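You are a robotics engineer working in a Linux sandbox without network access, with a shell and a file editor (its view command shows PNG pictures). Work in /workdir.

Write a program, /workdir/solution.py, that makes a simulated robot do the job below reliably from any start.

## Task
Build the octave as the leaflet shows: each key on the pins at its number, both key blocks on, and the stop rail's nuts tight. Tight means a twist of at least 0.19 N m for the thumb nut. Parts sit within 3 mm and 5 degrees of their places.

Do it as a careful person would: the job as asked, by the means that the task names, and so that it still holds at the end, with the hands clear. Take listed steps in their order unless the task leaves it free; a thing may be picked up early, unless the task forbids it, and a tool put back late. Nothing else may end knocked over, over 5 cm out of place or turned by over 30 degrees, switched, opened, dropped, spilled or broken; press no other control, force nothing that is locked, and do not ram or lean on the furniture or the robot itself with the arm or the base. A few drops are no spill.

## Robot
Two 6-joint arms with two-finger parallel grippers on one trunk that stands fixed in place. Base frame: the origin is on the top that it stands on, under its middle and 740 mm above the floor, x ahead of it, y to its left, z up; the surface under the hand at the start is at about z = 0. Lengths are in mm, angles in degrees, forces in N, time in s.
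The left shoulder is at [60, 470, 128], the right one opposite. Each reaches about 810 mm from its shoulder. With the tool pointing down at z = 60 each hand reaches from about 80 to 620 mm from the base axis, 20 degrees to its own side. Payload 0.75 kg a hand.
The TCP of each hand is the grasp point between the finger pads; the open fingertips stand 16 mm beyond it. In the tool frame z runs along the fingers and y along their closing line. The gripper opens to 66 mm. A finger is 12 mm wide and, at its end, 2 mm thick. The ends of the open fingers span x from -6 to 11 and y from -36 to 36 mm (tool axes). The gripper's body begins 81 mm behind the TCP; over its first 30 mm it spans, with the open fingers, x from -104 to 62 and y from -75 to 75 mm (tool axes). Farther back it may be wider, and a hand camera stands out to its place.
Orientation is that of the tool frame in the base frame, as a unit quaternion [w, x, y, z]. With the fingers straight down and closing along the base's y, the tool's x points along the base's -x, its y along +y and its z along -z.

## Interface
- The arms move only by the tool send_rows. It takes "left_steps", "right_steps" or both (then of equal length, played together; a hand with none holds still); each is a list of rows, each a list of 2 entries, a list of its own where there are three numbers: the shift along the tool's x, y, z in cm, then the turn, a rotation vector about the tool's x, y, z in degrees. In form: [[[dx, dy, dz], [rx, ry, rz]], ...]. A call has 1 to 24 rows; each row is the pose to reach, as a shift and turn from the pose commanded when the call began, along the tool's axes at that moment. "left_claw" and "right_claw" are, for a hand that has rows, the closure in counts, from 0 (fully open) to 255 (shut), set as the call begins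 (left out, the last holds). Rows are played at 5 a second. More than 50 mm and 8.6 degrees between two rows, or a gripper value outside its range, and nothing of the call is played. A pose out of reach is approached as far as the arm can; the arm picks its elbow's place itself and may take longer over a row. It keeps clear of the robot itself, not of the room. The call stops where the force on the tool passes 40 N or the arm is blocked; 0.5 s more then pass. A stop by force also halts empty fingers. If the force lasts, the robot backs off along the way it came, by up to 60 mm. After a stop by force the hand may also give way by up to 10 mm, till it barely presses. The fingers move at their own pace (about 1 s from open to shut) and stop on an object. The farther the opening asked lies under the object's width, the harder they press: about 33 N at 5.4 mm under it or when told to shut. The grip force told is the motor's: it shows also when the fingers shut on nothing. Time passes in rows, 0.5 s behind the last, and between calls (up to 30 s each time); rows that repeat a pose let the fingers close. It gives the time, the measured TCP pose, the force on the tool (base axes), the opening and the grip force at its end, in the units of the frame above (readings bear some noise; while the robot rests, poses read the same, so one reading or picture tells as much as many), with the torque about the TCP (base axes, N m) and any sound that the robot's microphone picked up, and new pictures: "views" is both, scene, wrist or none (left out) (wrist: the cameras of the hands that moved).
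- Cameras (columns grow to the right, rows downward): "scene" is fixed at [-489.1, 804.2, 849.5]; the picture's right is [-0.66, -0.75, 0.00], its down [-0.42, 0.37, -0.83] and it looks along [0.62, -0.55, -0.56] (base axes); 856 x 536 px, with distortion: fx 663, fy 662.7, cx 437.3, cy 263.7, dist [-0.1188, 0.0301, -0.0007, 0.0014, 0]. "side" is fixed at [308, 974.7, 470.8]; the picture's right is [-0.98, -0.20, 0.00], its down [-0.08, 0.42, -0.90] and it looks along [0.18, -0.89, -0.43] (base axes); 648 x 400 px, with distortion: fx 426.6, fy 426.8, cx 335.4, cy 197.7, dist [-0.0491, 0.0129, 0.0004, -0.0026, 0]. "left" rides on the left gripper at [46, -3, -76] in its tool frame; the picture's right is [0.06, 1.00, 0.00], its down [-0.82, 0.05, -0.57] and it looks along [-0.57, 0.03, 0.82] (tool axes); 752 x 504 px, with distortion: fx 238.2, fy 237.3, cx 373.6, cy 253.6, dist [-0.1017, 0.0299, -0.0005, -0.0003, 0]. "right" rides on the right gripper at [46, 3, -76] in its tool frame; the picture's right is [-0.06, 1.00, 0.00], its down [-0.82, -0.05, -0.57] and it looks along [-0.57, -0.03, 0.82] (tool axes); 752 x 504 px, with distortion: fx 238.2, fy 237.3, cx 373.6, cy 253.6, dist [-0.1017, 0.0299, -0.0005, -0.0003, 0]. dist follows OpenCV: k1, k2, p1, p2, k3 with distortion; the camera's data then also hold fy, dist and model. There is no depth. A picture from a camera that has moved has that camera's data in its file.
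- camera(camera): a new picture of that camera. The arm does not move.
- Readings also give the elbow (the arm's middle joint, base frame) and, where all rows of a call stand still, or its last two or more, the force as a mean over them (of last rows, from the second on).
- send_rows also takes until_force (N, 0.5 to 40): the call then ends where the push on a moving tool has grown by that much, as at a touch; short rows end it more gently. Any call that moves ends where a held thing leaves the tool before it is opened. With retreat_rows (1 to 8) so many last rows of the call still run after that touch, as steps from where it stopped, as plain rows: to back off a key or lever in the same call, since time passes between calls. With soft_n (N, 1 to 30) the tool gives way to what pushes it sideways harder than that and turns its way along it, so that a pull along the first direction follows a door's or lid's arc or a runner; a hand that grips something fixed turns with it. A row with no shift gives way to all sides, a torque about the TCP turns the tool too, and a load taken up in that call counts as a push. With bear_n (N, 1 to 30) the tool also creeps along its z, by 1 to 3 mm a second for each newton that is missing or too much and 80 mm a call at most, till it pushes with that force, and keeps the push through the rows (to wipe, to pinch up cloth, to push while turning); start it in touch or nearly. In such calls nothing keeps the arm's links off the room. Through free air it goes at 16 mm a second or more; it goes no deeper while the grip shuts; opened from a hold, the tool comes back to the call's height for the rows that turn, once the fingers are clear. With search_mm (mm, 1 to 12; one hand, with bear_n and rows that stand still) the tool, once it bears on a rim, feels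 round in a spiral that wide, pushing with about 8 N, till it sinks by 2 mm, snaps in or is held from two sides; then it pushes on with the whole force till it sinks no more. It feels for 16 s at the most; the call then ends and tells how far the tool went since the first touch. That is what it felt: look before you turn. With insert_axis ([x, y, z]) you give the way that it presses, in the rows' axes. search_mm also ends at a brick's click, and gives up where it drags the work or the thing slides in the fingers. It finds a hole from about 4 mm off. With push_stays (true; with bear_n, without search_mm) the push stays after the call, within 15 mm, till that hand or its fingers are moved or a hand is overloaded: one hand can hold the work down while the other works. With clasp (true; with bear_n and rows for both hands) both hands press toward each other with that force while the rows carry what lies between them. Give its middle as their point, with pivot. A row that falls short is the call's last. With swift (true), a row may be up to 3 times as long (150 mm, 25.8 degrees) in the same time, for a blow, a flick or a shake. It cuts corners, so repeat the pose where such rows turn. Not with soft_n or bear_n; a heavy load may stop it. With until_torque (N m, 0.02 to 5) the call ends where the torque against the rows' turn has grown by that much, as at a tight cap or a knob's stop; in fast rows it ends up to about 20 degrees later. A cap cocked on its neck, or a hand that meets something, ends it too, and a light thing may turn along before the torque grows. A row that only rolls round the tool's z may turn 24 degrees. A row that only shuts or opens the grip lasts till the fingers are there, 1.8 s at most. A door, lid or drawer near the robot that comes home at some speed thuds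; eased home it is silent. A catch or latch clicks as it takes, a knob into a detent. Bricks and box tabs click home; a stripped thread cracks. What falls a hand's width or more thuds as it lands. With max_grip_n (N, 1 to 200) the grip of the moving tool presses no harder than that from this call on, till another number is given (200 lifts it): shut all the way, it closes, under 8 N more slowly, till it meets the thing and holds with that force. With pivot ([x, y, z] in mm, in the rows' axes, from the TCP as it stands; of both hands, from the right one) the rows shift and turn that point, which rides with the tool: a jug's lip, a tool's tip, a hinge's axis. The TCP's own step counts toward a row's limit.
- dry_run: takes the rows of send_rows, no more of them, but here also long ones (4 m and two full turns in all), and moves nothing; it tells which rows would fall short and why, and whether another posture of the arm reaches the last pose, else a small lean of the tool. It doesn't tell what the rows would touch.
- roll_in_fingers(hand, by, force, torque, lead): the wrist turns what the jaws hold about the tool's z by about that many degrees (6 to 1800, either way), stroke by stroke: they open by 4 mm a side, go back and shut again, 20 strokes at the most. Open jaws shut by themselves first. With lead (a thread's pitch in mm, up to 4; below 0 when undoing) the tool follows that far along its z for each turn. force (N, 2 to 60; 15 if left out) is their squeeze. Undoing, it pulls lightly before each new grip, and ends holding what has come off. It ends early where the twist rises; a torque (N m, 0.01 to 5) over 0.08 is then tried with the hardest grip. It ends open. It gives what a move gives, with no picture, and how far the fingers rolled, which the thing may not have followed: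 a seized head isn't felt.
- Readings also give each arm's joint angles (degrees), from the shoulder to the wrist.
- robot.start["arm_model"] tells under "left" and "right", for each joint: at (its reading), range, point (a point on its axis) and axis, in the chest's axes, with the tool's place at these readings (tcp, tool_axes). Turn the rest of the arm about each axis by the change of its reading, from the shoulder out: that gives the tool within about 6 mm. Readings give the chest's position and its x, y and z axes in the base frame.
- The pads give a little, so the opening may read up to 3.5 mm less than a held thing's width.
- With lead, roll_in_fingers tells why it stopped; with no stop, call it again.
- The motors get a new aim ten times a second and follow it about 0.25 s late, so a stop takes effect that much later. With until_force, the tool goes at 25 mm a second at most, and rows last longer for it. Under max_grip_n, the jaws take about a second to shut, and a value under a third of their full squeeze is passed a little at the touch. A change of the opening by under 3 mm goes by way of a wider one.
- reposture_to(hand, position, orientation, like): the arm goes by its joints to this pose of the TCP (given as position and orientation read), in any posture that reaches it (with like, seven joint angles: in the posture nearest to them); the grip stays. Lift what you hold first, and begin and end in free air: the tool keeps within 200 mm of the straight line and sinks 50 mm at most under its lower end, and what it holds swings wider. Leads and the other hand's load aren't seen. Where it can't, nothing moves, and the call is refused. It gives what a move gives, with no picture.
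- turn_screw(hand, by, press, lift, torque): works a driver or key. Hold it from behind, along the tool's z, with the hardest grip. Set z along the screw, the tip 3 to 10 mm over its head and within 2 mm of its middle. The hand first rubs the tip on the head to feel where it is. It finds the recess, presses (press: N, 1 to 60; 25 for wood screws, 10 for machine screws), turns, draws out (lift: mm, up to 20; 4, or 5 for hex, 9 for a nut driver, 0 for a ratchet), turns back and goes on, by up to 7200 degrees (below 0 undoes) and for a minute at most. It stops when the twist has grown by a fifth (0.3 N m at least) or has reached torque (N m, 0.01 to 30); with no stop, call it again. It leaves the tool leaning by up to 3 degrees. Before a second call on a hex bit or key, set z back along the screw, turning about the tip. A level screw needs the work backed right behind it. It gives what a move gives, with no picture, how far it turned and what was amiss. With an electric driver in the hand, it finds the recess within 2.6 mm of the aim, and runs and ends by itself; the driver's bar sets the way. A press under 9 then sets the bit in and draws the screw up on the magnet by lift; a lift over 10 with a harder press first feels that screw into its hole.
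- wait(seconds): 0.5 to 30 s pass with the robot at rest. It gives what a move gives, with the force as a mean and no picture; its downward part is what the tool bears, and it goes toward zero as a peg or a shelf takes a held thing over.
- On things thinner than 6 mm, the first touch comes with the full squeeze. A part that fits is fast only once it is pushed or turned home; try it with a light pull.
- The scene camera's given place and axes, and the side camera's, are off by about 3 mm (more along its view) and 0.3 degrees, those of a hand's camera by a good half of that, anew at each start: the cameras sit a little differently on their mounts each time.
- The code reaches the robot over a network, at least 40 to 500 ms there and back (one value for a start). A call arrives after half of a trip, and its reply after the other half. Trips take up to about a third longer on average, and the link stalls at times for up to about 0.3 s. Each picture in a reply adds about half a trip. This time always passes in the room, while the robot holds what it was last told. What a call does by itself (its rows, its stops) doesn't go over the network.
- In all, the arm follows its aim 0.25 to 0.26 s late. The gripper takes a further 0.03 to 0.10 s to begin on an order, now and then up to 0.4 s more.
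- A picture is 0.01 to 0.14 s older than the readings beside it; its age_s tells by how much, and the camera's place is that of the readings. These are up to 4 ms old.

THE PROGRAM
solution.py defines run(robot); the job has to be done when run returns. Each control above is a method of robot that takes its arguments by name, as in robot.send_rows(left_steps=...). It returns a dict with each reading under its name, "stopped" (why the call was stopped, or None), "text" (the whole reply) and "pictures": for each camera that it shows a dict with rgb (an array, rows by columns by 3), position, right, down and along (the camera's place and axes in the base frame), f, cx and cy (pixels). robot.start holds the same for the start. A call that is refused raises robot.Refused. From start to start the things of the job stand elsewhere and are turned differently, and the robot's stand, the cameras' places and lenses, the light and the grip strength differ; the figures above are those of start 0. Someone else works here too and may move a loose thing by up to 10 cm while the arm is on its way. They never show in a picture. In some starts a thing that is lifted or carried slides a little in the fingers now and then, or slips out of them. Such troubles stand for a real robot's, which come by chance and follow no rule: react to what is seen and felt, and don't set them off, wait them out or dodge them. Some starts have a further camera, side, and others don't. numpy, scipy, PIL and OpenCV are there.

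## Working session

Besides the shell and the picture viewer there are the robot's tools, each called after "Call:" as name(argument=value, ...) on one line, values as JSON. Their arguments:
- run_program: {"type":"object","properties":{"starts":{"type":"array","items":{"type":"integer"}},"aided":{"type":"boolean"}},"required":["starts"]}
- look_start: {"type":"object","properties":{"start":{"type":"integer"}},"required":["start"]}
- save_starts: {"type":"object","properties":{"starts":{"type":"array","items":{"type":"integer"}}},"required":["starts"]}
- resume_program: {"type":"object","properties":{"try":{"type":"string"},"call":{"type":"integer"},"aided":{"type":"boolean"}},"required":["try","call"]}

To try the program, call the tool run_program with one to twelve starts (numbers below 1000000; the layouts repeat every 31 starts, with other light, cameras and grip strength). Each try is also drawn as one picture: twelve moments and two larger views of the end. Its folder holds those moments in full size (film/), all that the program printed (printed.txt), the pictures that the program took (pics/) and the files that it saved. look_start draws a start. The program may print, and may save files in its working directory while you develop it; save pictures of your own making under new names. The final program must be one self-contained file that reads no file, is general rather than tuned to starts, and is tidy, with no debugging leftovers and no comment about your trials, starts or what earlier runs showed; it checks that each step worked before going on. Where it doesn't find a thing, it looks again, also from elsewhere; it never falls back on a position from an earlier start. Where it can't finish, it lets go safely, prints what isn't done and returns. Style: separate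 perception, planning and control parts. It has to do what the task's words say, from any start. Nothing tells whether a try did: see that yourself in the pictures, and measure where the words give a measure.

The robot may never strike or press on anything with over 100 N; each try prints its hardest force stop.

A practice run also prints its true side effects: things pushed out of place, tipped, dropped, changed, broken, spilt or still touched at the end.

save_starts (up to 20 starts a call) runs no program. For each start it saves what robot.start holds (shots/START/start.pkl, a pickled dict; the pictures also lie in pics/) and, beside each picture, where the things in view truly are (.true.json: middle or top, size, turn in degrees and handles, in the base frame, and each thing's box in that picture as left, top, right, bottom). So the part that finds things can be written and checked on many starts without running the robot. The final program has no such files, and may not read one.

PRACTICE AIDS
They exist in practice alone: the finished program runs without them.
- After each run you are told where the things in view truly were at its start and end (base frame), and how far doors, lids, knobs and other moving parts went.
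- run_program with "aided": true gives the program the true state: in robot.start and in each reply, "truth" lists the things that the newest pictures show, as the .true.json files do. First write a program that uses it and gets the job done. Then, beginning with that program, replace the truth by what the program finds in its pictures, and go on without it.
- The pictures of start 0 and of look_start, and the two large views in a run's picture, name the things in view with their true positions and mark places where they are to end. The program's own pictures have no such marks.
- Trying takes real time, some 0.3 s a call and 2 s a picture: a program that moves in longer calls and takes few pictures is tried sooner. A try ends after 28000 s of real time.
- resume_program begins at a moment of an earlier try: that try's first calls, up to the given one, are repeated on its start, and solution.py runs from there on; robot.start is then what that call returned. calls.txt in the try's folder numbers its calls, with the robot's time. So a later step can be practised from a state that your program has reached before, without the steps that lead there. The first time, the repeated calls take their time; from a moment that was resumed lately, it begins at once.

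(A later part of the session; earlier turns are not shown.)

```bash
cd /workdir && cat src/10_geometry.py src/20_parts.py
```

```text
from copy import copy
from functools import lru_cache, partial
from itertools import chain, combinations, islice, product, takewhile

import numpy as np
import cv2
from scipy.optimize import least_squares
from scipy.spatial import ConvexHull
from scipy.spatial.transform import Rotation

# ----------------------------------------------------------------------------
# Geometry: poses are 4 x 4 matrices, lengths in mm
# ----------------------------------------------------------------------------

UP = np.array([0.0, 0.0, 1.0])
inv = np.linalg.inv
norm = np.linalg.norm


def pose(rotation, position):
    matrix = np.eye(4)
    matrix[:3, :3] = rotation
    matrix[:3, 3] = position
    return matrix


def shift(x=0.0, y=0.0, z=0.0):
    return pose(np.eye(3), (x, y, z))


def rotation_of(vector):
    return cv2.Rodrigues(np.asarray(vector, float))[0]


def rotation_vector(rotation):
    return Rotation.from_matrix(rotation[:3, :3]).as_rotvec()


def turn(axis, degrees):
    return pose(rotation_of(np.eye(3)["xyz".index(axis)] * np.radians(degrees)), 0)


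def flat(x, y, yaw, z=0.0):
    """The pose of a thing that stands level."""
    return shift(x, y, z) @ turn("z", yaw)


def yaw_of(matrix):
    return float(np.degrees(np.arctan2(matrix[1, 0], matrix[0, 0])))


def levelled(matrix, z=0.0):
    return flat(matrix[0, 3], matrix[1, 3], yaw_of(matrix), z)


def from_twist(twist):
    """A pose from a shift (mm) and a rotation vector (degrees)."""
    return pose(rotation_of(np.radians(twist[3:6])), twist[:3])


def to_twist(matrix):
    return np.r_[matrix[:3, 3], np.degrees(rotation_vector(matrix))]


def apply(matrix, points):
    return np.asarray(points, float) @ matrix[:3, :3].T + matrix[:3, 3]


def unit(vectors):
    vectors = np.asarray(vectors, float)
    return vectors / (norm(vectors, axis=-1, keepdims=True) + 1e-12)


def nearest_rotation(matrix):
    left, _, right = np.linalg.svd(matrix)
    return left @ right


def wrapped(degrees):
    return (degrees + 180.0) % 360.0 - 180.0


def box_corners(low, high):
    return np.array([(x, y, z) for x in (low[0], high[0]) for y in (low[1], high[1])
                     for z in (low[2], high[2])], float)


def prism_corners(x, y, radius, z0, z1, count=8):
    angles = (np.arange(count) + 0.5) * 2 * np.pi / count
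    return np.array([(x + radius * np.cos(a), y + radius * np.sin(a), z) for a in angles for z in (z0, z1)])


class Solid:
    """A convex body, kept as its corners and its bounding planes."""

    def __init__(self, corners, planes=None):
        self.corners = np.asarray(corners, float)
        if planes is None:
            planes = np.unique(ConvexHull(self.corners).equations.round(6), axis=0)
        self.planes = planes
        self.low, self.high = self.corners.min(0), self.corners.max(0)

    def placed(self, matrix):
        return Solid(apply(matrix, self.corners), self.planes @ inv(matrix))

    def depth(self, points):
        """How far points lie inside; negative outside."""
        return -(points @ self.planes[:, :3].T + self.planes[:, 3]).max(-1)

    def gap_to(self, other):
        """How far the other body at least stays outside one of this body's planes."""
        return (other.corners @ self.planes[:, :3].T + self.planes[:, 3]).min(0).max()

    def hides(self, points, eye, grow):
        """Whether the body, grown by so many mm, lies between the points and the eye."""
        rate = (eye - points) @ self.planes[:, :3].T
        room = grow - points @ self.planes[:, :3].T - self.planes[:, 3]
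        along = room / np.where(np.abs(rate) < 1e-9, 1e-9, rate)
        enter = np.where(rate < -1e-9, along, 0.0).max(1)
        leave = np.where(rate >= -1e-9, along, 1.0).min(1)
        return leave > np.maximum(enter, 0.004)


def placed(solids, matrix):
    return [solid.placed(matrix) for solid in solids]


def gap(bodies, obstacles, enough):
    """The least distance between two sets of solids, up to enough; negative where they overlap."""
    least = enough
    lows, highs = np.array([o.low for o in obstacles]), np.array([o.high for o in obstacles])
    for body in bodies:
        rough = np.maximum(lows - body.high, body.low - highs).max(1)
        for i in np.flatnonzero(rough < least):
            least = min(least, max(rough[i], body.gap_to(obstacles[i]), obstacles[i].gap_to(body)))
    return least


# ----------------------------------------------------------------------------
# The parts. Frame axes: x from the key fronts to the back, y to the left, z up,
# origin under the frame's middle. Each part's axes are parallel to these when it is in place.
# ----------------------------------------------------------------------------

NATURALS = (1, 3, 5, 6, 8, 10, 12)
SHARPS = (2, 4, 7, 9, 11)
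KEYS = tuple(range(1, 13))
HEAD_PITCH = 23.6
KEY_BED = 31.0
BALANCE_PIN_TOP = 68.5
FRONT_PIN_TOP = 39.5
STICK_TOP = 24.2
BUTTON_TOP = 30.8
BOARD_TOP = 18.0
LEAD_X, LEAD_Z = 114.2, 12.1
BLOCK_PROFILE = [(-72.5, 0), (-72.5, 34.5), (-65, 43), (-55, 46.6), (-42, 48), (72.5, 48), (72.5, 0)]
STUD_X, STUD_Y, STUD_TOP, COLLAR_TOP = -17.8, 104.5, 81.5, 58.0
BLOCK_X, BLOCK_HEIGHT, DOWEL_TOP = -103.5, 48.0, 32.0
RAIL_HEIGHT = 12.0
NUT_HEIGHT, RIM_HEIGHT, NUT_SEAT, THREAD_START = 14.0, 9.3, COLLAR_TOP + RAIL_HEIGHT, 6.4
TURNED, FLIPPED = turn("z", 180), shift(z=NUT_HEIGHT) @ turn("x", 180)

LIGHTER = np.array([0.65, 0.65, 0.4])
DARKER = -LIGHTER
BLUER = np.array([0.0, 0.3, 1.0])
WARMER = np.array([1.0, -0.4, -0.2])
ANY_TONE = np.zeros(3)


def stick_pitch(number):
    return HEAD_PITCH * (3 / 5 if number <= 5 else 4 / 7)


def stick_y(number):
    if number <= 5:
        return 3.5 * HEAD_PITCH - (number - 0.5) * stick_pitch(number)
    return 0.5 * HEAD_PITCH - (number - 5.5) * stick_pitch(number)


def balance_pin_x(number):
    return 1.1 if number in NATURALS else 17.1


def front_pin(number):
    if number in NATURALS:
        return -154.0, (3 - NATURALS.index(number)) * HEAD_PITCH
    return -108.0, stick_y(number)


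class Shape:
    """Sample points on the edges of a part, and the solids that make up its body.

    Each sample has the edge's direction, the normals of its own face and of the side beyond it,
    and the colour step expected from the side to the face. Samples with a radius stand for the
    outline of a rod; those marked as outline count only where the side is turned away.
    """

    FIELDS = ("point", "along", "face", "side", "tone", "radius", "outline", "weight")

    def __init__(self):
        self.point, self.along, self.face, self.side, self.tone = (np.zeros((0, 3)) for _ in range(5))
        self.radius, self.outline, self.weight = (np.zeros(0) for _ in range(3))
        self.solids = []

    def add(self, points, along, face, side, tone, radius=0.0, outline=False, weight=1.0):
        for name, value in zip(self.FIELDS, (points, unit(along), face, side, tone, radius, outline, weight)):
            old = getattr(self, name)
            setattr(self, name, np.concatenate([old, np.broadcast_to(value, (len(points),) + old.shape[1:])]))

    def edge(self, start, end, face, side, tone, step=4.0, **more):
        start, end = np.array(start, float), np.array(end, float)
        count = max(2, round(norm(end - start) / step))
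        places = (np.arange(count)[:, None] + 1.0) / (count + 1)
        self.add(start + places * (end - start), end - start, face, side, tone, **more)

    def rim(self, x0, x1, y0, y1, z, tone, sides="fblr", step=4.0, **more):
        """The front, back, left or right edges of a level rectangle."""
        edges = {"f": ((x0, y0, z), (x0, y1, z), (-1, 0, 0)), "b": ((x1, y0, z), (x1, y1, z), (1, 0, 0)),
                 "l": ((x0, y1, z), (x1, y1, z), (0, 1, 0)), "r": ((x0, y0, z), (x1, y0, z), (0, -1, 0))}
        for name in sides:
            start, end, side = edges[name]
            self.edge(start, end, UP, side, tone, step, **more)

    def skyline(self, start, end, face, side, step=3.0, tone=ANY_TONE, **more):
        """An edge that counts where just one of its two faces is in view."""
        for near, far in ((face, side), (side, face)):
            self.edge(start, end, near, far, tone, step, outline=True, **more)

    def profile(self, line, y0, y1, up, tone, low_tone):
        """The edges of a body whose side view follows this line of x and z clockwise:
        the rims of the faces that look up, and the skyline below them."""
        faces = [unit((z0 - z1, 0, x1 - x0)) for (x0, z0), (x1, z1) in zip(line, line[1:])]
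        edges = [((x0, y, z0), (x1, y, z1), face, np.array(flank)) for (x0, z0), (x1, z1), face in zip(line, line[1:], faces)
                 for y, flank in ((y0, (0, -1, 0)), (y1, (0, 1, 0)))]
        edges += [((x, y0, z), (x, y1, z), before, after) for (x, z), before, after in zip(line[1:], faces, faces[1:])
                  if np.cross(before, after)[1] > 0]
        for start, end, *normals in edges:
            side, face = sorted(normals, key=lambda normal: normal @ up)
            step = 4.0 if abs(end[0] - start[0]) > 45 else 2.0
            if face @ up > 0.9:
                self.edge(start, end, face, side, tone, step)
            else:
                self.skyline(start, end, face, side, 1.5 * step, low_tone, weight=0.5)

    def ring(self, x, y, z, radius, tone, count, foot=False, **more):
        """The edge of a disc's top or, with foot, of its bottom."""
        angle = np.arange(count) * 2 * np.pi / count
        out = np.c_[np.cos(angle), np.sin(angle), np.zeros(count)]
        face, side = (out, -UP) if foot else (UP, out)
        self.add((x, y, z) + radius * out, np.cross(UP, out), face, side, tone, **more)

    def disc(self, x, y, z0, z1, radius, tone, count):
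        self.ring(x, y, z1, radius, tone, count, outline=True)
        self.ring(x, y, z0, radius, tone, count, foot=True)

    def rod(self, x, y, z0, z1, radius, step=4.0):
        for sign in (1, -1):
            self.edge((x, y, z0), (x, y, z1), 0.0, 0.0, ANY_TONE, step, radius=sign * radius)

    def box(self, low, high):
        self.solids.append(Solid(box_corners(low, high)))

    def include(self, other, matrix, weight=1.0):
        rotation = matrix[:3, :3].T
        self.add(apply(matrix, other.point), other.along @ rotation, other.face @ rotation,
                 other.side @ rotation, other.tone, other.radius, other.outline, weight * other.weight)
        self.solids += other.body(matrix)

    def body(self, matrix):
        return placed(self.solids, matrix)


def frame_shape():
    shape = Shape()
    for x0, x1, z in ((-174, -86, BOARD_TOP), (-8, 28, 29), (116, 174, 26.9)):
        shape.box((x0, -126, 0), (x1, 126, z))
        shape.rim(x0, x1, -126, 126, z, LIGHTER, "lr", 5)
        shape.rim(x0, x1, -82, 82, z, LIGHTER, "fb", 6)
    for y0, y1 in ((-126, -82.1), (82.1, 126)):
        shape.box((-174, y0, 0), (174, y1, BOARD_TOP))
        for x0, x1 in ((-86, -8), (28, 116)):
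            shape.rim(x0, x1, y0, y1, BOARD_TOP, LIGHTER, "lr", 5)
        for x, z, side in ((-174, BOARD_TOP, "f"), (-8, 29, "f"), (116, 26.9, "f"), (174, 26.9, "b")):
            shape.rim(x, x, y0, y1, z, LIGHTER, side, 4)
        shape.rim(28, 28, y0, y1, 29, LIGHTER, "b", 4, weight=0.3)
    shape.box((122.2, -86, 0), (152, 86, 30.8))
    shape.rim(122.2, 152, -86, 86, 30.8, DARKER, step=6, outline=True)
    for number in KEYS:
        x, y = balance_pin_x(number), stick_y(number)
        shape.disc(x, y, 29, KEY_BED, 5.0, DARKER, 8)
        shape.rod(x, y, 38, 60, 1.8, 8)
        radius, count = (9.35, 12) if number in NATURALS else (6.05, 8)
        shape.disc(*front_pin(number), BOARD_TOP, 20.9, radius, DARKER, count)
    for sign in (1, -1):
        shape.rod(STUD_X, sign * STUD_Y, 64, 80, 2.5, 3)
        shape.box((STUD_X - 5, sign * STUD_Y - 5, COLLAR_TOP - 5), (STUD_X + 5, sign * STUD_Y + 5, COLLAR_TOP))
    return shape


def key_shape(number):
    """A key, with its origin under the stick's middle line."""
    shape = Shape()
    half = (stick_pitch(number) - 1.0) / 2
    natural = number in NATURALS
    shape.box((-176 if natural else -124.8, -half, 0), (154.2, half, STICK_TOP))
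    shape.box((-8.9, -half, 0), (31, half, BUTTON_TOP))
    shape.box((131, -3.5, 24), (138, 3.5, 35.4))
    shape.rim(32, 154.2, -half, half, STICK_TOP, LIGHTER, "lr")
    shape.rim(32, 154.2, -half, half, STICK_TOP, LIGHTER, "b", 2)
    shape.rim(-27, -9, -half, half, STICK_TOP, LIGHTER, "lr", 3)
    shape.rim(-8.9, 31, -half, half, BUTTON_TOP, LIGHTER, "lr", 3)
    shape.rim(-8.9, 31, -half, half, BUTTON_TOP, LIGHTER, "fb", 2, weight=0.5)
    x = balance_pin_x(number)
    shape.rim(x - 4.75, x + 4.75, -2.2, 2.2, BUTTON_TOP, DARKER, "fb", 1, weight=1.5)
    shape.rim(x - 4.5, x + 4.5, -3.5, 3.5, BUTTON_TOP, DARKER, "lr", 2, weight=1.5)
    shape.ring(134.3, 0, 35.6, 5.1, -BLUER, 10, outline=True, weight=0.5)
    if natural:
        middle, tail = front_pin(number)[1] - stick_y(number), half + 0.12
        left, right = middle + 11.4, middle - 11.4
        shape.box((-176, right, 0), (-127, left, 26.6))
        shape.box((-127, -tail, 0), (-29, tail, 26.6))
        shape.rim(-174, -127, right, left, 26.6, LIGHTER, "lr")
        shape.rim(-176, -127, right + 1, left - 1, 26.6, LIGHTER, "f", 2)
        shape.rim(-127, -29, -tail, tail, 26.6, LIGHTER, "lr")
        shape.rim(-127, -29, -tail, tail, 26.6, BLUER, "b", 2)
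        for y0, y1 in ((right, -tail), (tail, left)):
            if y1 - y0 > 3:
                shape.rim(-176, -127, y0, y1, 26.6, LIGHTER, "b", 2)
    else:
        foot = box_corners((-124.8, -5.9, 24), (-27.5, 5.9, STICK_TOP))
        top = box_corners((-118.7, -4, 36.8), (-27.5, 4, 37))
        shape.solids.append(Solid(np.r_[foot, top]))
        shape.rim(-118.7, -27.5, -4.2, 4.2, 36.8, DARKER, outline=True, weight=0.3)
        shape.edge((-27.5, -half, STICK_TOP), (-27.5, half, STICK_TOP), (1, 0, 0), -UP, DARKER, 2)
        for sign in (1, -1):
            shape.edge((-124.8, sign * half, 12.1), (-27.5, sign * half, 12.1), (0, sign, 0), -UP, DARKER, 6, weight=0.5)
    return shape


def toppled_key(number, up):
    """A key that lies with this direction of its own upward; there is a lead weight in its flanks."""
    shape, lead = Shape(), Shape()
    half = (stick_pitch(number) - 1.0) / 2
    shape.solids = KEY_SHAPES[number].solids
    stick = [(-8.9, STICK_TOP), (-8.9, BUTTON_TOP), (31, BUTTON_TOP), (31, STICK_TOP), (154.2, STICK_TOP), (154.2, 0)]
    tones = up, LIGHTER, WARMER
    if number in NATURALS:
        middle = front_pin(number)[1] - stick_y(number)
        shape.profile([(-127, 26.6), (-29, 26.6), (-29, STICK_TOP), *stick, (-127, 0)], -half, half, *tones)
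        shape.profile([(-127, 0), (-176, 0), (-176, 26.6), (-127, 26.6)], middle - 11.4, middle + 11.4, *tones)
    else:
        shape.profile([(-27.5, STICK_TOP), *stick, (-124.8, 0), (-124.8, 12.1)], -half, half, *tones)
        for flank in ((0, 1, 0), (0, -1, 0)):
            corners = np.array([(-124.8, 0, 12.1), (-27.5, 0, 12.1), (-27.5, 0, STICK_TOP)]) + half * np.array(flank)
            shape.edge(*corners[:2], flank, UP, LIGHTER, 4)
            shape.edge(*corners[1:], flank, (-1, 0, 0), LIGHTER, 2)
    lead.ring(0, 0, 0, 5.3, DARKER, 14)
    for sign in (1, -1):
        shape.include(lead, shift(LEAD_X, sign * half, LEAD_Z) @ turn("x", -90 * sign))
    return shape


def block_shape():
    """A key block; its rounded end is the front."""
    shape = Shape()
    half, profile = 19.5, BLOCK_PROFILE
    shape.solids.append(Solid([(x, y, z) for x, z in profile for y in (-half, half)]))
    faces = [unit((z0 - z1, 0, x1 - x0)) for (x0, z0), (x1, z1) in zip(profile, profile[1:])]
    for (x0, z0), (x1, z1), face in zip(profile, profile[1:], faces):
        for sign in (1, -1):
            ends = (x0, sign * half, z0), (x1, sign * half, z1)
            if face[2] > 0.5:
                shape.edge(*ends, face, (0, sign, 0), ANY_TONE, 4.0 if face[2] == 1 else 2.0)
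            else:
                shape.skyline(*ends, face, (0, sign, 0))
    for (x, z), before, after in zip(profile[1:], faces, faces[1:]):
        shape.skyline((x, -half, z), (x, half, z), before, after, 2.0)
    for sign in (1, -1):
        shape.edge((-72.5, sign * half, 0), (72.5, sign * half, 0), (0, sign, 0), -UP, DARKER, 5, weight=0.5)
        shape.edge((sign * 72.5, -half, 0), (sign * 72.5, half, 0), (sign, 0, 0), -UP, DARKER, 3, weight=0.5)
    return shape


def toppled_block(up):
    shape = Shape()
    shape.solids = BLOCK.solids
    shape.profile(BLOCK_PROFILE + BLOCK_PROFILE[:2], -19.7, 19.7, up, ANY_TONE, ANY_TONE)
    return shape


def rail_shape():
    shape = Shape()
    shape.box((-120, -7, 0), (120, 7, RAIL_HEIGHT))
    shape.rim(-120, 120, -6.9, 6.9, RAIL_HEIGHT, ANY_TONE, "lr")
    shape.rim(-120, 120, -6.9, 6.9, RAIL_HEIGHT, ANY_TONE, "fb", 1.5)
    for sign in (1, -1):
        shape.ring(sign * STUD_Y, 0, RAIL_HEIGHT, 3.05, DARKER, 12, weight=1.5)
    return shape


def toppled_rail(up):
    shape = Shape()
    shape.solids = RAIL.solids
    shape.profile([(-120, 0), (-120, RAIL_HEIGHT), (120, RAIL_HEIGHT), (120, 0), (-120, 0), (-120, 1)], -6.9, 6.9, up, WARMER, WARMER)
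    return shape


def nut_shape():
    shape = Shape()
    shape.solids.append(Solid(prism_corners(0, 0, 12.8, 0, NUT_HEIGHT, 12)))
    shape.ring(0, 0, NUT_HEIGHT, 12.6, ANY_TONE, 40)
    shape.ring(0, 0, NUT_HEIGHT - RIM_HEIGHT, 12.7, ANY_TONE, 30, foot=True, weight=0.6)
    shape.ring(0, 0, NUT_HEIGHT, 3.05, ANY_TONE, 20, weight=1.5)
    return shape


def toppled_nut(up):
    """A nut that lies with its hub upward or stands on its rim."""
    hub_up, shape = Shape(), Shape()
    hub_up.solids = [Solid(prism_corners(0, 0, 12.8, 0, RIM_HEIGHT, 12)), Solid(prism_corners(0, 0, 7.2, 0, NUT_HEIGHT))]
    hub_up.ring(0, 0, RIM_HEIGHT, 12.6, ANY_TONE, 40)
    hub_up.ring(0, 0, 0, 12.7, ANY_TONE, 30, foot=True, weight=0.6)
    hub_up.ring(0, 0, NUT_HEIGHT, 7.0, ANY_TONE, 16, weight=0.3)
    hub_up.ring(0, 0, NUT_HEIGHT, 3.05, ANY_TONE, 20, weight=1.5)
    shape.include(hub_up, FLIPPED)
    if abs(up[2]) < 0.5:
        shape.ring(0, 0, NUT_HEIGHT, 12.6, ANY_TONE, 40)
        shape.rod(0, 0, NUT_HEIGHT - RIM_HEIGHT, NUT_HEIGHT, 12.6, 1.5)
    return shape


def pin_solids():
    """The pins, dowels and studs that stand on the frame."""
    pins = [(balance_pin_x(n), stick_y(n), 1.8, BALANCE_PIN_TOP) for n in KEYS]
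    pins += [(*front_pin(n), 1.6, FRONT_PIN_TOP) for n in KEYS]
    for y in (STUD_Y, -STUD_Y):
        pins += [(STUD_X, y, 2.5, STUD_TOP), (BLOCK_X - 42.5, y, 4, DOWEL_TOP), (BLOCK_X + 42.5, y, 4, DOWEL_TOP)]
    return [Solid(box_corners((x - r, y - r, BOARD_TOP), (x + r, y + r, top))) for x, y, r, top in pins]


@lru_cache(maxsize=None)
def finger_shape(opening):
    """Both fingers and the bar that they slide on, in the tool's axes."""
    shape = Shape()
    tip = [(7.3, 0, 16), (-2.1, 0, 16), (7.3, 3, 16), (-2.1, 3, 16)]
    blade = tip + [(-24, 6.2, -45), (-21, 6.2, -62), (19, 4, -39), (19, 25, -39), (-12, 25, -60)]
    knuckle = [(x, y, z) for x, z in ((20, -39), (27, -46), (30, -55), (22, -63), (-19, -62)) for y in (4.5, 25)]
    carriage = [(x, y, z) for x, y, z in ((22, 5, -60), (22, 24, -60), (-19, 6, -60), (-19, 24, -60),
                                          (27, 5, -80), (27, 30, -80), (-19, 6.5, -80), (-19, 30, -80))]
    shape.box((-19, -55, -81), (12, 55, -72.5))
    for sign in (1, -1):
        def place(points):
            return (np.array(points, float) + (0, opening / 2, 0)) * (1, sign, 1)
        shape.solids += [Solid(place(points)) for points in (blade, knuckle, carriage)]
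        toward_camera = unit((1, 0, -1))
        shape.edge(*place([(6.5, 0.08, 16), (-1.5, 0.04, 16)]), toward_camera, (0, -sign, 0), DARKER, 1.2)
        shape.edge(*place([(-2.15, 0.04, 16), (-24.05, 6.21, -45)]), toward_camera, (0, -sign, 0), DARKER, 2.5)
        shape.edge(*place([(7.25, 4.21, 16), (14.6, 17.19, -18)]), toward_camera, (0, sign, 0), DARKER, 2)
    return shape


def key_seat(number):
    return shift(0, stick_y(number), KEY_BED)


FRAME, PINS = frame_shape(), pin_solids()
KEY_SHAPES = {number: key_shape(number) for number in KEYS}
BLOCK, RAIL, NUT = block_shape(), rail_shape(), nut_shape()
HAND_BODY = [Solid(box_corners(low, high)) for low, high in (
    ((-104, -75, -111), (62, 75, -81)), ((25, -25, -110), (80, 25, -63)),
    ((-122, -35, -170), (-30, 35, -105)), ((-45, -45, -240), (45, 45, -111)))]


def hand_pose(x, y, z, yaw=0.0, lean=0.0):
    """Fingers down; at yaw 0 the camera is on the side of -x and looks toward +x.
    A positive lean swings the fingers toward the camera's side."""
    return flat(x, y, yaw, z) @ turn("y", 180 + lean)


def grip_pose(x, z, yaw, lean, tilt=0.0, centred=False):
    """The tool's pose on a part with the fingertips at x and z; centred puts the tool's axis there."""
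    return shift(x, 0, z) @ turn("x", tilt) @ hand_pose(0, 0, 0, yaw, lean) @ shift(0 if centred else -2.5, 0, -16)


def end_grips(x, z):
    """Grips near both ends of a long part, with the hand leaning out beyond the end."""
    return [(lean / 20, turn("z", end) @ grip_pose(x, z, yaw, lean * sign))
            for lean in (15, 30, 40, 50) for end in (0, 180) for yaw, sign in ((0, 1), (180, -1))]


def face_grips(quarter, middle, depth, xs, leans=(0, -20, 20)):
    """Grips from above on a long part that lies so many quarter turns from upright,
    with the fingertips so far over the middle of its cross-section."""
    return [(abs(x - xs[0]) / 25 + abs(lean) / 12,
             shift(z=middle) @ turn("x", -90 * quarter) @ grip_pose(x, depth + abs(lean) / 20, yaw, lean))
            for x in xs for lean in leans for yaw in (0, 180)]


def button_grips(slants):
    """Grips on the ends of a key's button, with the hand slanting so far toward one of the key's flanks."""
    grips = []
    for slant, yaw in product(slants, (90, -90)):
        cos, sin = np.cos(np.radians(slant)), np.sin(np.radians(slant))
        tip = shift(11, np.sign(slant) * min(4.7 * cos - 4.5 * abs(sin), 0.0), STICK_TOP + 0.3 + 4.7 * abs(sin))
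        grips.append((abs(slant) / 60, tip @ turn("x", -slant) @ grip_pose(0, 0, yaw, 0)))
    return grips


def quarter_turns(placement):
    """By how many quarter turns about its length a part lies from upright, 0 to 3."""
    return round(np.degrees(np.arctan2(placement[2, 1], placement[2, 2])) / 90) % 4


class Part:
    """A loose part.

    place is its pose on the frame, and turns are the yaws that leave it looking the same.
    entry is the height over its place at which it meets its pins, and play the misalignment
    allowed there (x and y in mm, yaw in degrees). grips are tool poses on the part, each with
    a cost; fetch_grips serve only to carry it nearer, slide_grips to draw it over the table,
    and righting_grips to turn it over. slants are those, in degrees, from which it settles
    on its foot and on its flank.
    """

    def __init__(self, name, shape, toppled, side, width, place, entry, play, slants, grips, fetch_grips, righting_grips,
                 slide_grips=(), turns=(0,)):
        self.name, self.shape, self.side, self.width = name, shape, side, width
        self._shapes = [shape] + [toppled(turn("x", 90 * quarter)[2, :3].round()) for quarter in (1, 2, 3)]
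        self.middle = (self.corners(np.eye(4)).min(0) + self.corners(np.eye(4)).max(0)) / 2
        self.turns = [turn("z", yaw) for yaw in turns]
        self.seats = [place @ turned for turned in self.turns]
        self.entry, self.play, self.slants = entry, np.array(play), slants
        self.grips = sorted(grips, key=lambda pair: pair[0])
        self.fetch_grips = sorted([*grips, *fetch_grips], key=lambda pair: pair[0])
        self.righting_grips, self.slide_grips = righting_grips, slide_grips
        self.dead_ends = []
        self.number = None
        self.pose = None
        self.last_seen = None
        self.seat = None

    def seen_at(self, placement):
        self.pose = self.last_seen = placement

    def shape_at(self, placement):
        """The shape with the edges that show when the part lies so."""
        return self._shapes[quarter_turns(placement)]

    def corners(self, placement):
        return apply(placement, np.concatenate([solid.corners for solid in self.shape_at(placement).solids]))

    def resting(self, roll):
        """The pose at which the part, rolled so far about its length, touches the table round the origin."""
        rolled = turn("x", roll) @ shift(z=-self.middle[2])
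        return shift(z=-self.corners(rolled)[:, 2].min()) @ rolled

    def rolled(self, placement, degrees):
        """The pose turned about the part's length."""
        return placement @ shift(*self.middle) @ turn("x", degrees) @ shift(*-self.middle)

    def width_in(self, grip):
        """How wide the part is between the fingertips of this grip."""
        if self.shape is NUT:
            return self.width
        line = np.linspace(-33, 33, 133)
        points = apply(grip, [(x, y, 14) for x in (-1, 6) for y in line]).reshape(2, -1, 3)
        inside = line[np.max([solid.depth(points).max(0) for solid in self.shape.solids], 0) > -0.3]
        return np.ptp(inside) if len(inside) else self.width


def key_part(number):
    spots = [(x, BUTTON_TOP) for x in (-3, 3, 9, 15, 21, 27)] + [(44, STICK_TOP)]
    spots += [(-45, 26.6), (-70, 26.6)] if number in NATURALS else []
    attitudes = [(abs(lean - 8) / 12, 180, lean) for lean in (-20, -10, 0, 8, 15, 21, 26, 30, 34)]
    attitudes += [(1 + abs(lean - 5) / 8, 0, lean) for lean in (-32, -26, -20, -13, -5, 5, 15)]
    grips = [(cost + abs(x - 12) / 25, grip_pose(x, top - 8 + abs(lean) / 25, yaw, lean))
             for x, top in spots for cost, yaw, lean in attitudes]
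    righting = button_grips([sign * slant for sign in (1, -1) for slant in (35, 45, 52, 58, 64, 70)])
    righting += face_grips(2, STICK_TOP / 2, 4, (11,))
    for quarter in (1, 3):
        righting += face_grips(quarter, BUTTON_TOP / 2, -2, (11,)) + face_grips(quarter, STICK_TOP / 2, -2, (44,))
    part = Part(f"key {number}", KEY_SHAPES[number], partial(toppled_key, number), "left" if number <= 6 else "right", 13,
                key_seat(number), BALANCE_PIN_TOP - KEY_BED, (0.8, 0.65, 0.18), ((0, 8, 16), (0, 20, 40)),
                grips, [(2 + cost, grip) for cost, grip in button_grips((0, 20, -20))], righting, end_grips(110, 14))
    part.number = number
    return part


def block_part(side, sign):
    """The grips for seating keep the block's square end in the camera's view."""
    def grips(spots, leans=(0, -10, 10, -20, 20, -30, 30)):
        return [(abs(x) / 15 + abs(lean) / 12, grip_pose(x, BLOCK_HEIGHT - 11, yaw, lean))
                for x, yaw in spots for lean in leans]
    righting = [grip for quarter, depth in ((1, 8), (2, 12), (3, 8))
                for grip in face_grips(quarter, BLOCK_HEIGHT / 2, depth, (0, -25, 25), (0, -20, 20, -35, 35))]
    return Part(f"{side} key block", BLOCK, toppled_block, side, 40, shift(BLOCK_X, sign * STUD_Y, BOARD_TOP),
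                DOWEL_TOP - BOARD_TOP, (0.9, 0.7, 0.4), ((0, 26, 31), (0, 30, 40)),
                grips([(-24, 0), (-12, 0), (0, 0), (12, 0), (24, 0), (18, 180), (28, 180)]),
                grips([(-28, 180), (-14, 180), (0, 180)]) + grips(product((-28, 0, 28), (0, 180)), (-40, 40)),
                righting, end_grips(64, 29))


def rail_part():
    """The grips for seating keep both of the rail's holes in the camera's view."""
    grips = [(abs(x + 55) / 20 + abs(lean + 10) / 12, grip_pose(x, 2.5 + abs(lean) / 15, 0, lean))
             for x in (-55, -68) for lean in (-34, -28, -20, -10, 0)]
    anywhere = [(1 + abs(x) / 40 + abs(lean) / 12 + abs(tilt) / 3, grip_pose(x, 3 + abs(lean) / 15 + abs(tilt) / 6, 0, lean, tilt))
                for x in (0, -50, 50) for lean in (-25, 0, 25) for tilt in (-20, -15, -9, 0, 9, 15, 20)]
    righting = [grip for quarter in (1, 2, 3) for grip in face_grips(quarter, RAIL_HEIGHT / 2, -0.5, (0, 50))]
    return Part("stop rail", RAIL, toppled_rail, "left", 14, flat(STUD_X, 0, 90, COLLAR_TOP), STUD_TOP - COLLAR_TOP,
                (0.5, 0.5, 0.15), ((0, 38), (0, 36)), grips, anywhere, righting, end_grips(108, 5), (0, 180))


def nut_part(side, sign):
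    def grips(leans):
        return [(abs(lean) / 10, grip_pose(0, 2.5 + abs(lean) / 12, 0, lean, centred=True)) for lean in leans]
    righting = [(abs(abs(lean) - 36) / 30, shift(z=NUT_HEIGHT - RIM_HEIGHT / 2) @ turn("x", -90 * quarter)
                 @ grip_pose(0, rise, yaw, lean) @ shift(z=beyond))
                for quarter, rise, beyond in ((1, 0, 4), (2, 1.5, 1.5), (3, 0, 4))
                for yaw in (90, -90) for lean in (0, -30, 30, -36, 36, -42, 42)]
    return Part(f"{side} thumb nut", NUT, toppled_nut, "right", 26, shift(STUD_X, sign * STUD_Y, NUT_SEAT),
                STUD_TOP - NUT_SEAT, (0.6, 0.6, 180), ((0, 6, 12), (0, 5, 10)),
                grips([0]), grips([10, 20, 30, -10, -20]), righting, turns=range(0, 360, 30))


def parts_in_order():
    sides = (("left", 1), ("right", -1))
    return [*map(key_part, KEYS), *(block_part(*side) for side in sides), rail_part(),
            *(nut_part(*side) for side in sides[::-1])]
```

```bash
cd /workdir && cat src/30_vision.py src/40_calibrate.py src/42_keys.py
```

```text
# ----------------------------------------------------------------------------
# Perception: fitting shapes to pictures
# ----------------------------------------------------------------------------


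class Picture:
    """A picture with its lens, the camera's pose in the base frame and what blocks its view."""

    def __init__(self, data, camera, blockers=()):
        self.rgb = np.asarray(data["rgb"], np.float32)
        self.focal = np.array([data["f"], data.get("fy", data["f"])], float)
        self.centre = np.array([data["cx"], data["cy"]], float)
        self.distortion = np.array(data.get("dist", np.zeros(5)), float)
        self.camera = camera
        self.blockers = list(blockers)
        self._responses = {}

    def behind(self, solids):
        """The same picture with these solids blocking the view too."""
        other = copy(self)
        other.blockers, other._responses = self.blockers + list(solids), {}
        return other

    @property
    def eye(self):
        return self.camera[:3, 3]

    def _through_lens(self, x, y):
        k1, k2, p1, p2, k3 = self.distortion
        square = x * x + y * y
        gain = 1 + square * (k1 + square * (k2 + square * k3))
        return np.stack([x * gain + 2 * p1 * x * y + p2 * (square + 2 * x * x),
                         y * gain + p1 * (square + 2 * y * y) + 2 * p2 * x * y], -1)

    def pixels(self, points):
        """Where points of the base frame appear; those behind the lens land far outside."""
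        seen = (points - self.eye) @ self.camera[:3, :3]
        depth = np.maximum(seen[..., 2], 1.0)
        x, y = np.clip(seen[..., 0] / depth, -3, 3), np.clip(seen[..., 1] / depth, -3, 3)
        return self._through_lens(x, np.where(seen[..., 2] < 5, 3.0, y)) * self.focal + self.centre

    def on_plane(self, pixels, height):
        """The points at this height that the pixels show; NaN above the horizon."""
        target = (np.asarray(pixels, float) - self.centre) / self.focal
        ideal = target.copy()
        for _ in range(25):
            ideal += 0.8 * (target - self._through_lens(ideal[..., 0], ideal[..., 1]))
        rays = np.concatenate([ideal, np.ones_like(ideal[..., :1])], -1) @ self.camera[:3, :3].T
        fall = np.where(rays[..., 2:] < -0.05, rays[..., 2:], np.nan)
        return self.eye + rays * (height - self.eye[2]) / fall

    def inside(self, pixels, margin=4):
        height, width = self.rgb.shape[:2]
        return ((pixels > margin) & (pixels < (width - 1 - margin, height - 1 - margin))).all(-1)

    def shows(self, points, blockers=()):
        seen = self.inside(self.pixels(points))
        for solid in [*self.blockers, *blockers]:
            seen[seen] = ~solid.hides(points[seen], self.eye, 1.0)
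        return seen

    def sample(self, pixels):
        pixels = pixels.astype(np.float32)
        return cv2.remap(self.rgb, pixels[..., 0], pixels[..., 1], cv2.INTER_CUBIC,
                         borderMode=cv2.BORDER_REPLICATE)

    def colours(self, points):
        return self.sample(self.pixels(np.asarray(points, float))[None])[0]

    def edge_responses(self, tolerance):
        """For 12 directions, how clearly the picture darkens that way near each pixel (0 to 1)."""
        if tolerance not in self._responses:
            light = cv2.GaussianBlur(np.log(self.rgb @ np.float32([0.6, 0.4, 0]) + 20), (0, 0), 0.7)
            right, down = (cv2.Sobel(light, cv2.CV_32F, *order) / -8 for order in ((1, 0), (0, 1)))
            slope = np.hypot(right, down) + 1e-6
            strength = np.clip(slope / 0.08, 0, 1)
            near = cv2.getStructuringElement(cv2.MORPH_ELLIPSE, (2 * tolerance + 1,) * 2)
            layers = []
            for angle in np.arange(12) * np.pi / 6:
                agreement = np.clip(((right * np.cos(angle) + down * np.sin(angle)) / slope - 0.8) / 0.15, 0, 1)
                layer = (strength * agreement).astype(np.float32)
                layers.append(0.75 * cv2.dilate(layer, near) + 0.25 * cv2.dilate(layer, np.ones((3, 3))))
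            self._responses[tolerance] = np.array(layers)
        return self._responses[tolerance]


class Matches:
    """The edges that a picture shows near the visible samples of a placed shape."""

    def __init__(self, shape, placement, picture, reach, blockers=(), own_body=True):
        self.picture = picture
        eye = apply(inv(placement), picture.eye)
        sight = unit(eye - shape.point)
        across = unit(np.cross(shape.along, sight))
        points = shape.point + shape.radius[:, None] * across
        facing, side_facing = (shape.face * sight).sum(1), (shape.side * sight).sum(1)
        usable = (shape.radius != 0) | ((facing > 0.1) & ((shape.outline == 0) | (side_facing < 0)))
        usable[usable] = picture.shows(apply(placement, points[usable]), blockers)
        for solid in shape.solids if own_body else ():
            usable[usable] = ~solid.hides(points[usable], eye, -0.3)
        self.index = np.flatnonzero(usable)
        self.points = points[usable]
        self.weight = shape.weight[usable]
        start = picture.pixels(apply(placement, self.points))
        tangent = unit(picture.pixels(apply(placement, self.points + 0.2 * shape.along[usable])) - start)
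        outward = (shape.side + np.sign(shape.radius)[:, None] * across)[usable]
        beyond = picture.pixels(apply(placement, self.points + 0.2 * outward)) - start
        self.normal = tangent[:, ::-1] * (1, -1)
        self.normal *= np.where((self.normal * beyond).sum(1) < 0, -1, 1)[:, None]
        self.found, self.contrast = start, np.zeros(len(start))
        if len(start):
            self._find_edges(start, tangent, shape.tone[usable], reach)

    def _find_edges(self, start, tangent, tone, reach):
        step = 0.25 if reach < 5 else 0.5
        offsets = np.arange(-reach - 1.5, reach + 1.51, step)
        line = start[:, None] + offsets[None, :, None] * self.normal[:, None]
        profile = sum(self.picture.sample(line + k * tangent[:, None]) for k in (-1, 0, 1)) / 3
        span = round(2 / step)
        drop = (profile[:, :-span] - profile[:, span:]) / 2
        offsets = offsets[span // 2:-span // 2]
        strength = np.where(tone.any(1)[:, None], (drop * tone[:, None]).sum(2), norm(drop, axis=2))
        inner = strength[:, 1:-1]
        peaks = inner * (inner >= strength[:, :-2]) * (inner > strength[:, 2:])
        merit = np.sqrt(np.maximum(peaks, 0)) * np.exp(-0.5 * (offsets[1:-1] / reach) ** 2)
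        rows, best = np.arange(len(start)), merit.argmax(1) + 1
        before, peak, after = (strength[rows, best + k] for k in (-1, 0, 1))
        fraction = np.clip(0.5 * (before - after) / np.minimum(before - 2 * peak + after, -1e-6), -1, 1)
        self.found = start + (offsets[best] + step * fraction)[:, None] * self.normal
        self.contrast = np.where(merit.max(1) > 0, peak, 0.0)

    def trust(self):
        return self.weight * np.clip((self.contrast - 3.0) / 12.0, 0, 1)

    def errors(self, placement):
        """The distances in pixels from the placed samples to their edges."""
        return ((self.picture.pixels(apply(placement, self.points)) - self.found) * self.normal).sum(1)

    def hits(self, placement, limit=1.0):
        return (np.abs(self.errors(placement)) < limit) & (self.contrast > 4.0)


class Fit:
    """A fitted pose, how many samples were in view and which share of them lies on edges."""

    def __init__(self, placement, matches, information):
        self.pose = placement
        self.matches = matches
        self.information = information
        self.seen = sum(len(m.index) for m in matches)
        on_edges = sum((m.weight * m.hits(placement)).sum() for m in matches)
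        self.share = on_edges / (sum(m.weight.sum() for m in matches) + 1e-9)

    def good(self, seen=40, share=0.6):
        return self.seen >= seen and self.share >= share


STANDING = (10, 10, 0.4, 0.15, 0.15, 5)
LYING = (10, 10, 2, 0.3, 0.3, 5)
FREE = (30, 30, 30, 10, 10, 10)


def fit_shape(shape, pictures, guess, spread, reaches=(6, 4, 2.5, 1.5), blockers=(), expected=None,
              pivot=(0, 0, 0), own_body=True):
    """Move the shape from the guess till its edges lie on those of the pictures.

    spread tells how far, in mm and degrees along its own axes at the pivot, the shape may lie
    from the expected pose, which is the guess unless given.
    """
    to_pivot = shift(*pivot)
    expected = (guess if expected is None else expected) @ to_pivot
    twist = to_twist(inv(expected) @ guess @ to_pivot)
    stiffness = 1 / np.array(spread, float) ** 2

    def posed(twist):
        return expected @ from_twist(twist) @ inv(to_pivot)

    for reach in reaches:
        matches = [Matches(shape, posed(twist), picture, reach, blockers, own_body) for picture in pictures]
        trust = np.concatenate([m.trust() for m in matches])
        for scale in (reach / 2, reach / 3, reach / 4):
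            errors = [np.concatenate([m.errors(posed(twist + step)) for m in matches])
                      for step in np.r_[np.zeros((1, 6)), 0.01 * np.eye(6)]]
            slopes = (np.array(errors[1:]) - errors[0]).T / 0.01
            weights = trust / (1 + (errors[0] / scale) ** 2) ** 2 / 0.6 ** 2
            information = slopes.T @ (slopes * weights[:, None])
            twist = twist - np.linalg.solve(information + np.diag(stiffness),
                                            slopes.T @ (weights * errors[0]) + stiffness * twist)
    return Fit(posed(twist), matches, information)


def best_fit(shape, pictures, guesses, spread, **options):
    return max((fit_shape(shape, pictures, guess, spread, **options) for guess in guesses),
               key=lambda fit: round(fit.share * 50) * min(fit.seen, 25))


def rate_places(shape, picture, places, tolerance, samples=90):
    """For rows of x, y and yaw on the table: how well the shape's top edges match (0 to 1),
    and which share of them is in the picture."""
    chosen = np.flatnonzero((shape.face[:, 2] > 0.9) & (np.abs(shape.tone @ LIGHTER) > 0.9))
    chosen = chosen[np.linspace(0, len(chosen) - 1, min(samples, len(chosen))).astype(int)]
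    local = shape.point[chosen]
    turned = (shape.side[chosen] * np.sign(shape.tone[chosen] @ LIGHTER)[:, None])[:, :2] @ (1, 1j)
    responses, clear = picture.edge_responses(tolerance), clear_view(picture)
    rating, coverage = [], []
    for chunk in np.array_split(places, len(places) // 2000 + 1):
        heading = np.exp(1j * np.radians(chunk[:, 2:]))
        spots = chunk[:, :2] @ np.array([[1], [1j]]) + heading * (local[:, :2] @ (1, 1j))
        start, ahead = (picture.pixels(np.stack([p.real, p.imag, np.broadcast_to(local[:, 2], p.shape)], -1))
                        for p in (spots, spots + 1j * heading * turned))
        direction = np.angle((ahead - start) @ (1, 1j)) + np.pi / 2
        layer = np.round(direction / (np.pi / 6)).astype(int) % 12
        column, row = np.moveaxis(np.clip(np.round(start), 0, np.array(clear.shape[::-1]) - 1).astype(int), -1, 0)
        weight = shape.weight[chosen] * picture.inside(start) * clear[row, column]
        rating.append((responses[layer, row, column] * weight).sum(1) / (weight.sum(1) + 1e-9))
        coverage.append(weight.sum(1) / shape.weight[chosen].sum())
    return np.concatenate(rating), np.concatenate(coverage)


def clear_view(picture):
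    """A mask of the pixels that the picture's own blockers leave free."""
    if "clear" not in picture._responses:
        height, width = picture.rgb.shape[:2]
        grid = np.stack(np.meshgrid(np.arange(0, width, 4), np.arange(0, height, 4)), -1).reshape(-1, 2)
        points = np.nan_to_num(picture.on_plane(grid, 0.0), nan=1e6)
        free = (points[:, 0] < 1e5)
        for solid in picture.blockers:
            free &= ~solid.hides(points, picture.eye, 2.5)
        small = free.reshape(-1, len(range(0, width, 4))).astype(np.uint8)
        picture._responses["clear"] = cv2.resize(small, (width, height), interpolation=cv2.INTER_NEAREST) > 0
    return picture._responses["clear"]


def grid_around(x, y, yaws, radius, step):
    offsets = np.arange(-radius, radius + 0.1, step)
    return np.stack(np.meshgrid(x + offsets, y + offsets, yaws), -1).reshape(-1, 3)


def best_places(shape, pictures, places, tolerance, count, apart=12.0):
    """The best rated of the places, no two of them alike."""
    rated = np.array([rate_places(shape, picture, places, tolerance) for picture in pictures])
    coverage = rated[:, 1].sum(0)
    merit = ((rated[:, 0] * rated[:, 1]).sum(0) + 0.3 * 0.25) / (coverage + 0.25)
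    chosen = []
    while len(chosen) < count and merit.max() > 0:
        place = places[merit.argmax()]
        chosen.append(flat(*place))
        distance = norm(places[:, :2] - place[:2], axis=1) + 2 * np.abs(wrapped(places[:, 2] - place[2]))
        merit[distance < apart] = 0
    return chosen


# ----------------------------------------------------------------------------
# Perception: the frame, and the arms' errors as seen against it
# ----------------------------------------------------------------------------


def search_frame(shape, picture, near, radius, yaws, spread):
    """The best fit of the frame within the radius round a place."""
    places = best_places(shape, [picture], grid_around(near[0], near[1], yaws, radius, 6.0), 4, 6)
    fits = [fit_shape(shape, [picture], place, spread, (10, 7, 5, 3, 2, 1.5)) for place in places]
    return max(fits, key=lambda fit: fit.share * min(fit.seen, 150))


def fit_fingers(picture):
    """The camera's pose on the tool as the fingers show it, as a fit of the tool's pose."""
    bare = Picture(picture.source[0], picture.camera)
    return fit_shape(finger_shape(picture.source[2]), [bare], picture.tool, (3, 3, 3, 0.5, 0.5, 0.5),
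                     (9, 6, 4, 2, 1.5), pivot=(46, 0, -76), own_body=False)


class Sighting:
    """The frame as one picture of one hand showed it."""

    def __init__(self, arm, picture, fit):
        self.arm = arm
        self.joints = picture.source[1]
        self.frame_in_camera = inv(picture.camera) @ fit.pose
        fingers = fit_fingers(picture)
        self.mount = inv(fingers.pose) @ picture.camera if fingers.good(40, 0.6) else None


def calibrate(arms, sightings, frame):
    """Set the arms' joint offsets and camera mounts so that all sightings agree on one level frame.
    Returns its pose and each sighting's misfit in mm."""
    def unpack(values):
        own = {arm: values[3 + 12 * i:15 + 12 * i] for i, arm in enumerate(arms)}
        return flat(*values[:3]), {arm: (v[:6], arm.given_mount @ from_twist(v[6:])) for arm, v in own.items()}

    def misfits(values):
        frame, settings = unpack(values)
        rows = []
        for sighting in sightings:
            offsets, mount = settings[sighting.arm]
            camera = sighting.arm.kinematics.forward(sighting.joints + offsets) @ mount
            rows.append(to_twist(inv(camera) @ frame @ inv(sighting.frame_in_camera)))
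        return np.array(rows) / (0.4, 0.4, 0.4, 0.1, 0.1, 0.1)

    def residuals(values):
        settings = unpack(values)[1]
        rows = [misfits(values).ravel(), values[3:] / np.tile([1.5, 1, 1, 4, 2, 4, 2, 2, 2, 0.3, 0.3, 0.3], len(arms))]
        for sighting in sightings:
            if sighting.mount is not None:
                tip = (inv(sighting.mount) - inv(settings[sighting.arm][1])) @ (2.5, 0, 16, 1)
                rows.append(tip[:3] / (0.3, 0.6, 1.0))
        return np.concatenate(rows)

    first = np.r_[frame[:2, 3], yaw_of(frame), np.zeros(12 * len(arms))]
    rough = least_squares(residuals, first).x
    values = least_squares(residuals, rough, loss="cauchy", f_scale=2.0).x
    frame, settings = unpack(values)
    for arm, (offsets, mount) in settings.items():
        arm.offsets, arm.mount = offsets, mount
    return frame, 0.4 * np.sqrt((misfits(values) ** 2).mean(1))


# ----------------------------------------------------------------------------
# Perception: the keys
# ----------------------------------------------------------------------------


def top_view(picture, placement, x_range, y_range, z, step):
    """The picture laid onto a level plane of a part: colours, where they are valid, and the points."""
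    xs, ys = np.arange(*x_range, step), np.arange(*y_range, step)
    points = apply(placement, np.stack(np.meshgrid(xs, ys, [z], indexing="ij"), -1)[:, :, 0])
    pixels = picture.pixels(points)
    clear = clear_view(picture)
    column, row = np.moveaxis(np.clip(np.round(pixels), 0, np.array(clear.shape[::-1]) - 1).astype(int), -1, 0)
    return picture.sample(pixels), picture.inside(pixels) & clear[row, column], points


def near_view(picture, z, step, radius):
    """The top view of what lies round the camera's foot."""
    x, y = picture.eye[:2]
    return top_view(picture, np.eye(4), (x - radius, x + radius), (y - radius, y + radius), z, step)


def mortise_spots(picture):
    """Dark red spots on light wood at the height of a lying key's mortise."""
    colours, valid, points = near_view(picture, BUTTON_TOP, 1.0, 1.3 * picture.eye[2])
    green = np.log(cv2.GaussianBlur(colours[..., 1], (0, 0), 1.0).clip(0) + 15)
    around = cv2.morphologyEx(green, cv2.MORPH_CLOSE, cv2.getStructuringElement(cv2.MORPH_ELLIPSE, (11, 11)))
    smooth = cv2.GaussianBlur(colours, (0, 0), 1.5)
    depth = cv2.GaussianBlur((around - green) * (smooth[..., 0] > 1.15 * smooth[..., 1]), (0, 0), 2.0)
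    peaks = valid & (depth > 0.25) & (depth >= cv2.dilate(depth, np.ones((11, 11))))
    return points[peaks][np.argsort(-depth[peaks])[:40]]


def strip_colour(picture, key, x0, x1, z):
    """The typical colour along a stretch of a key's middle line, or None if it is out of sight."""
    points = apply(key, np.linspace((x0, 0, z), (x1, 0, z), 15))
    points = points[picture.shows(points)]
    return np.median(picture.colours(points), axis=0) if len(points) >= 3 else None


def kind_of_key(picture, key):
    """The numbers that a key lying like this may have, by its ivory or ebony; none if it is no key."""
    stick, cover = strip_colour(picture, key, 36, 120, STICK_TOP), strip_colour(picture, key, -115, -35, 30)
    if stick is None or cover is None or stick[0] < 1.04 * stick[2] or stick[0] < 0.95 * stick[1]:
        return ()
    warmth = np.log((stick[0] + 10) / (stick[2] + 10) * (cover[2] + 10) / (cover[0] + 10))
    if cover[0] < 0.55 * stick[0]:
        return SHARPS
    return NATURALS if warmth > 0.05 and cover[2] > stick[2] else ()


def find_keys(picture, ignore):
    """The keys that lie upright in the picture, as their poses and the numbers that they may have."""
    yaws = np.arange(0, 360, 2.0)
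    found = []
    for spot in mortise_spots(picture):
        if ignore(spot):
            continue
        fits = []
        for number in (NATURALS[1], SHARPS[0]):
            back = balance_pin_x(number) * np.c_[np.cos(np.radians(yaws)), np.sin(np.radians(yaws))]
            places = np.c_[spot[:2] - back, yaws]
            rating, coverage = rate_places(KEY_SHAPES[number], picture, places, 3)
            merit = (rating * coverage + 0.1) / (coverage + 0.3)
            turned = np.where(np.abs(wrapped(yaws - yaws[merit.argmax()])) > 170, merit, 0)
            for i in (merit.argmax(), turned.argmax()):
                kind = kind_of_key(picture, flat(*places[i])) if merit[i] > 0.55 else ()
                if number in kind:
                    fits += [(fit_shape(KEY_SHAPES[n], [picture], flat(*places[i]), LYING), kind) for n in kind]
        fit, kind = max(fits, key=lambda pair: pair[0].share, default=(None, ()))
        if kind and fit.good(90, 0.86):
            found.append((fit, kind))
    return found


# Pen strokes of the printed digits, in mm from a digit's middle.
DIGIT_STROKES = {
    "0": [(0, 5.7, -2.4, 4.6, -3.3, 0, -2.4, -4.6, 0, -5.7, 2.4, -4.6, 3.3, 0, 2.4, 4.6, 0, 5.7)],
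    "1": [(-3, 3.8, 0.4, 5.7, 0.4, -5.6), (-3.2, -5.7, 3.9, -5.7)],
    "2": [(-3.3, 3.4, -2, 5.3, 0, 5.8, 2.2, 5.2, 3.1, 3, 2, 0.7, -2, -2.8, -3.4, -5.6, 3.7, -5.6)],
    "3": [(-3.2, 3.6, -2, 5.4, 0.3, 5.8, 2.8, 4.6, 3, 2.3, 1.5, 0.5, -0.8, 0.2),
          (1.5, 0.2, 3.4, -2, 3, -4.6, 0.5, -5.8, -2.2, -5.4, -3.5, -3.5)],
    "4": [(2, -5.8, 2, 5.7, 1.3, 5.7, -3.9, -2.8, 4.1, -2.8)],
    "5": [(3.1, 5.6, -2.6, 5.6, -3, 0, 0, 1.3, 2.5, 0.5, 3.5, -2, 2.6, -5, 0, -5.8, -2.2, -5.3, -3.3, -3.8)],
    "6": [(3, 4.3, 1.7, 5.6, -0.5, 5.7, -2.7, 3.8, -3.3, 0, -2.8, -4, -1, -5.7, 1.5, -5.6, 3.2, -3.6,
           3.2, -0.8, 1.5, 1.1, -1, 1, -3, -0.8)],
    "7": [(-3.6, 5.6, 3.4, 5.6, 0.4, 0.3, -0.9, -5.8)],
    "8": [(0, 0.3, -2.8, 1.6, -2.9, 4.4, 0, 5.8, 2.9, 4.4, 2.8, 1.6, 0, 0.3,
           -3.1, -1.2, -3.2, -4.4, 0, -5.9, 3.2, -4.4, 3.1, -1.2, 0, 0.3)],
    "9": [(-3, -4.3, -1.7, -5.6, 0.5, -5.7, 2.7, -3.8, 3.3, 0, 2.8, 4, 1, 5.7, -1.5, 5.6, -3.2, 3.6,
           -3.2, 0.8, -1.5, -1.1, 1, -1, 3, 0.8)],
}
LABEL_X, LABEL_STEP = 59.2, 0.25


def label_pattern(number, blur):
    """A key's printed number, dark on light, 17 mm high and 10.5 mm wide."""
    text = str(number)
    scale = 1.0 if len(text) == 1 else 0.52
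    ink = np.zeros((68 * 4, 42 * 4), np.uint8)
    for i, digit in enumerate(text):
        for stroke in DIGIT_STROKES[digit]:
            points = (np.reshape(stroke, (-1, 2)) + (10.7 * (i - (len(text) - 1) / 2), 0)) * (scale, -scale)
            pixels = points * 4 / LABEL_STEP + np.array(ink.shape[::-1]) / 2
            cv2.polylines(ink, [np.round(pixels).astype(np.int32)], False, 255, round(8.8 * scale / LABEL_STEP))
    small = cv2.resize(ink, (42, 68), interpolation=cv2.INTER_AREA).astype(np.float32)
    return -cv2.GaussianBlur(small, (0, 0), blur / LABEL_STEP)


LABELS = {number: [label_pattern(number, blur) for blur in (0.4, 0.7, 1.0)] for number in KEYS}


def read_label(picture, key):
    """How well the number on a key matches each of the twelve (-1 to 1), and how much the view is worth."""
    colours, valid, _ = top_view(picture, key, (LABEL_X - 9.9, LABEL_X + 10), (-5.85, 5.9), STICK_TOP, LABEL_STEP)
    sight = picture.eye - apply(key, (LABEL_X, 0, STICK_TOP))
    if not valid.all():
        return np.zeros(len(KEYS)), 0.0
    patch = np.ascontiguousarray((colours @ np.float32([0.5, 0.4, 0.1]))[::-1, ::-1])
    matches = [max(cv2.matchTemplate(patch, pattern, cv2.TM_CCOEFF_NORMED).max() for pattern in LABELS[number])
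               for number in KEYS]
    return np.array(matches), (250 / norm(sight)) ** 4 * (unit(sight) @ key[:3, 2]) ** 3
```

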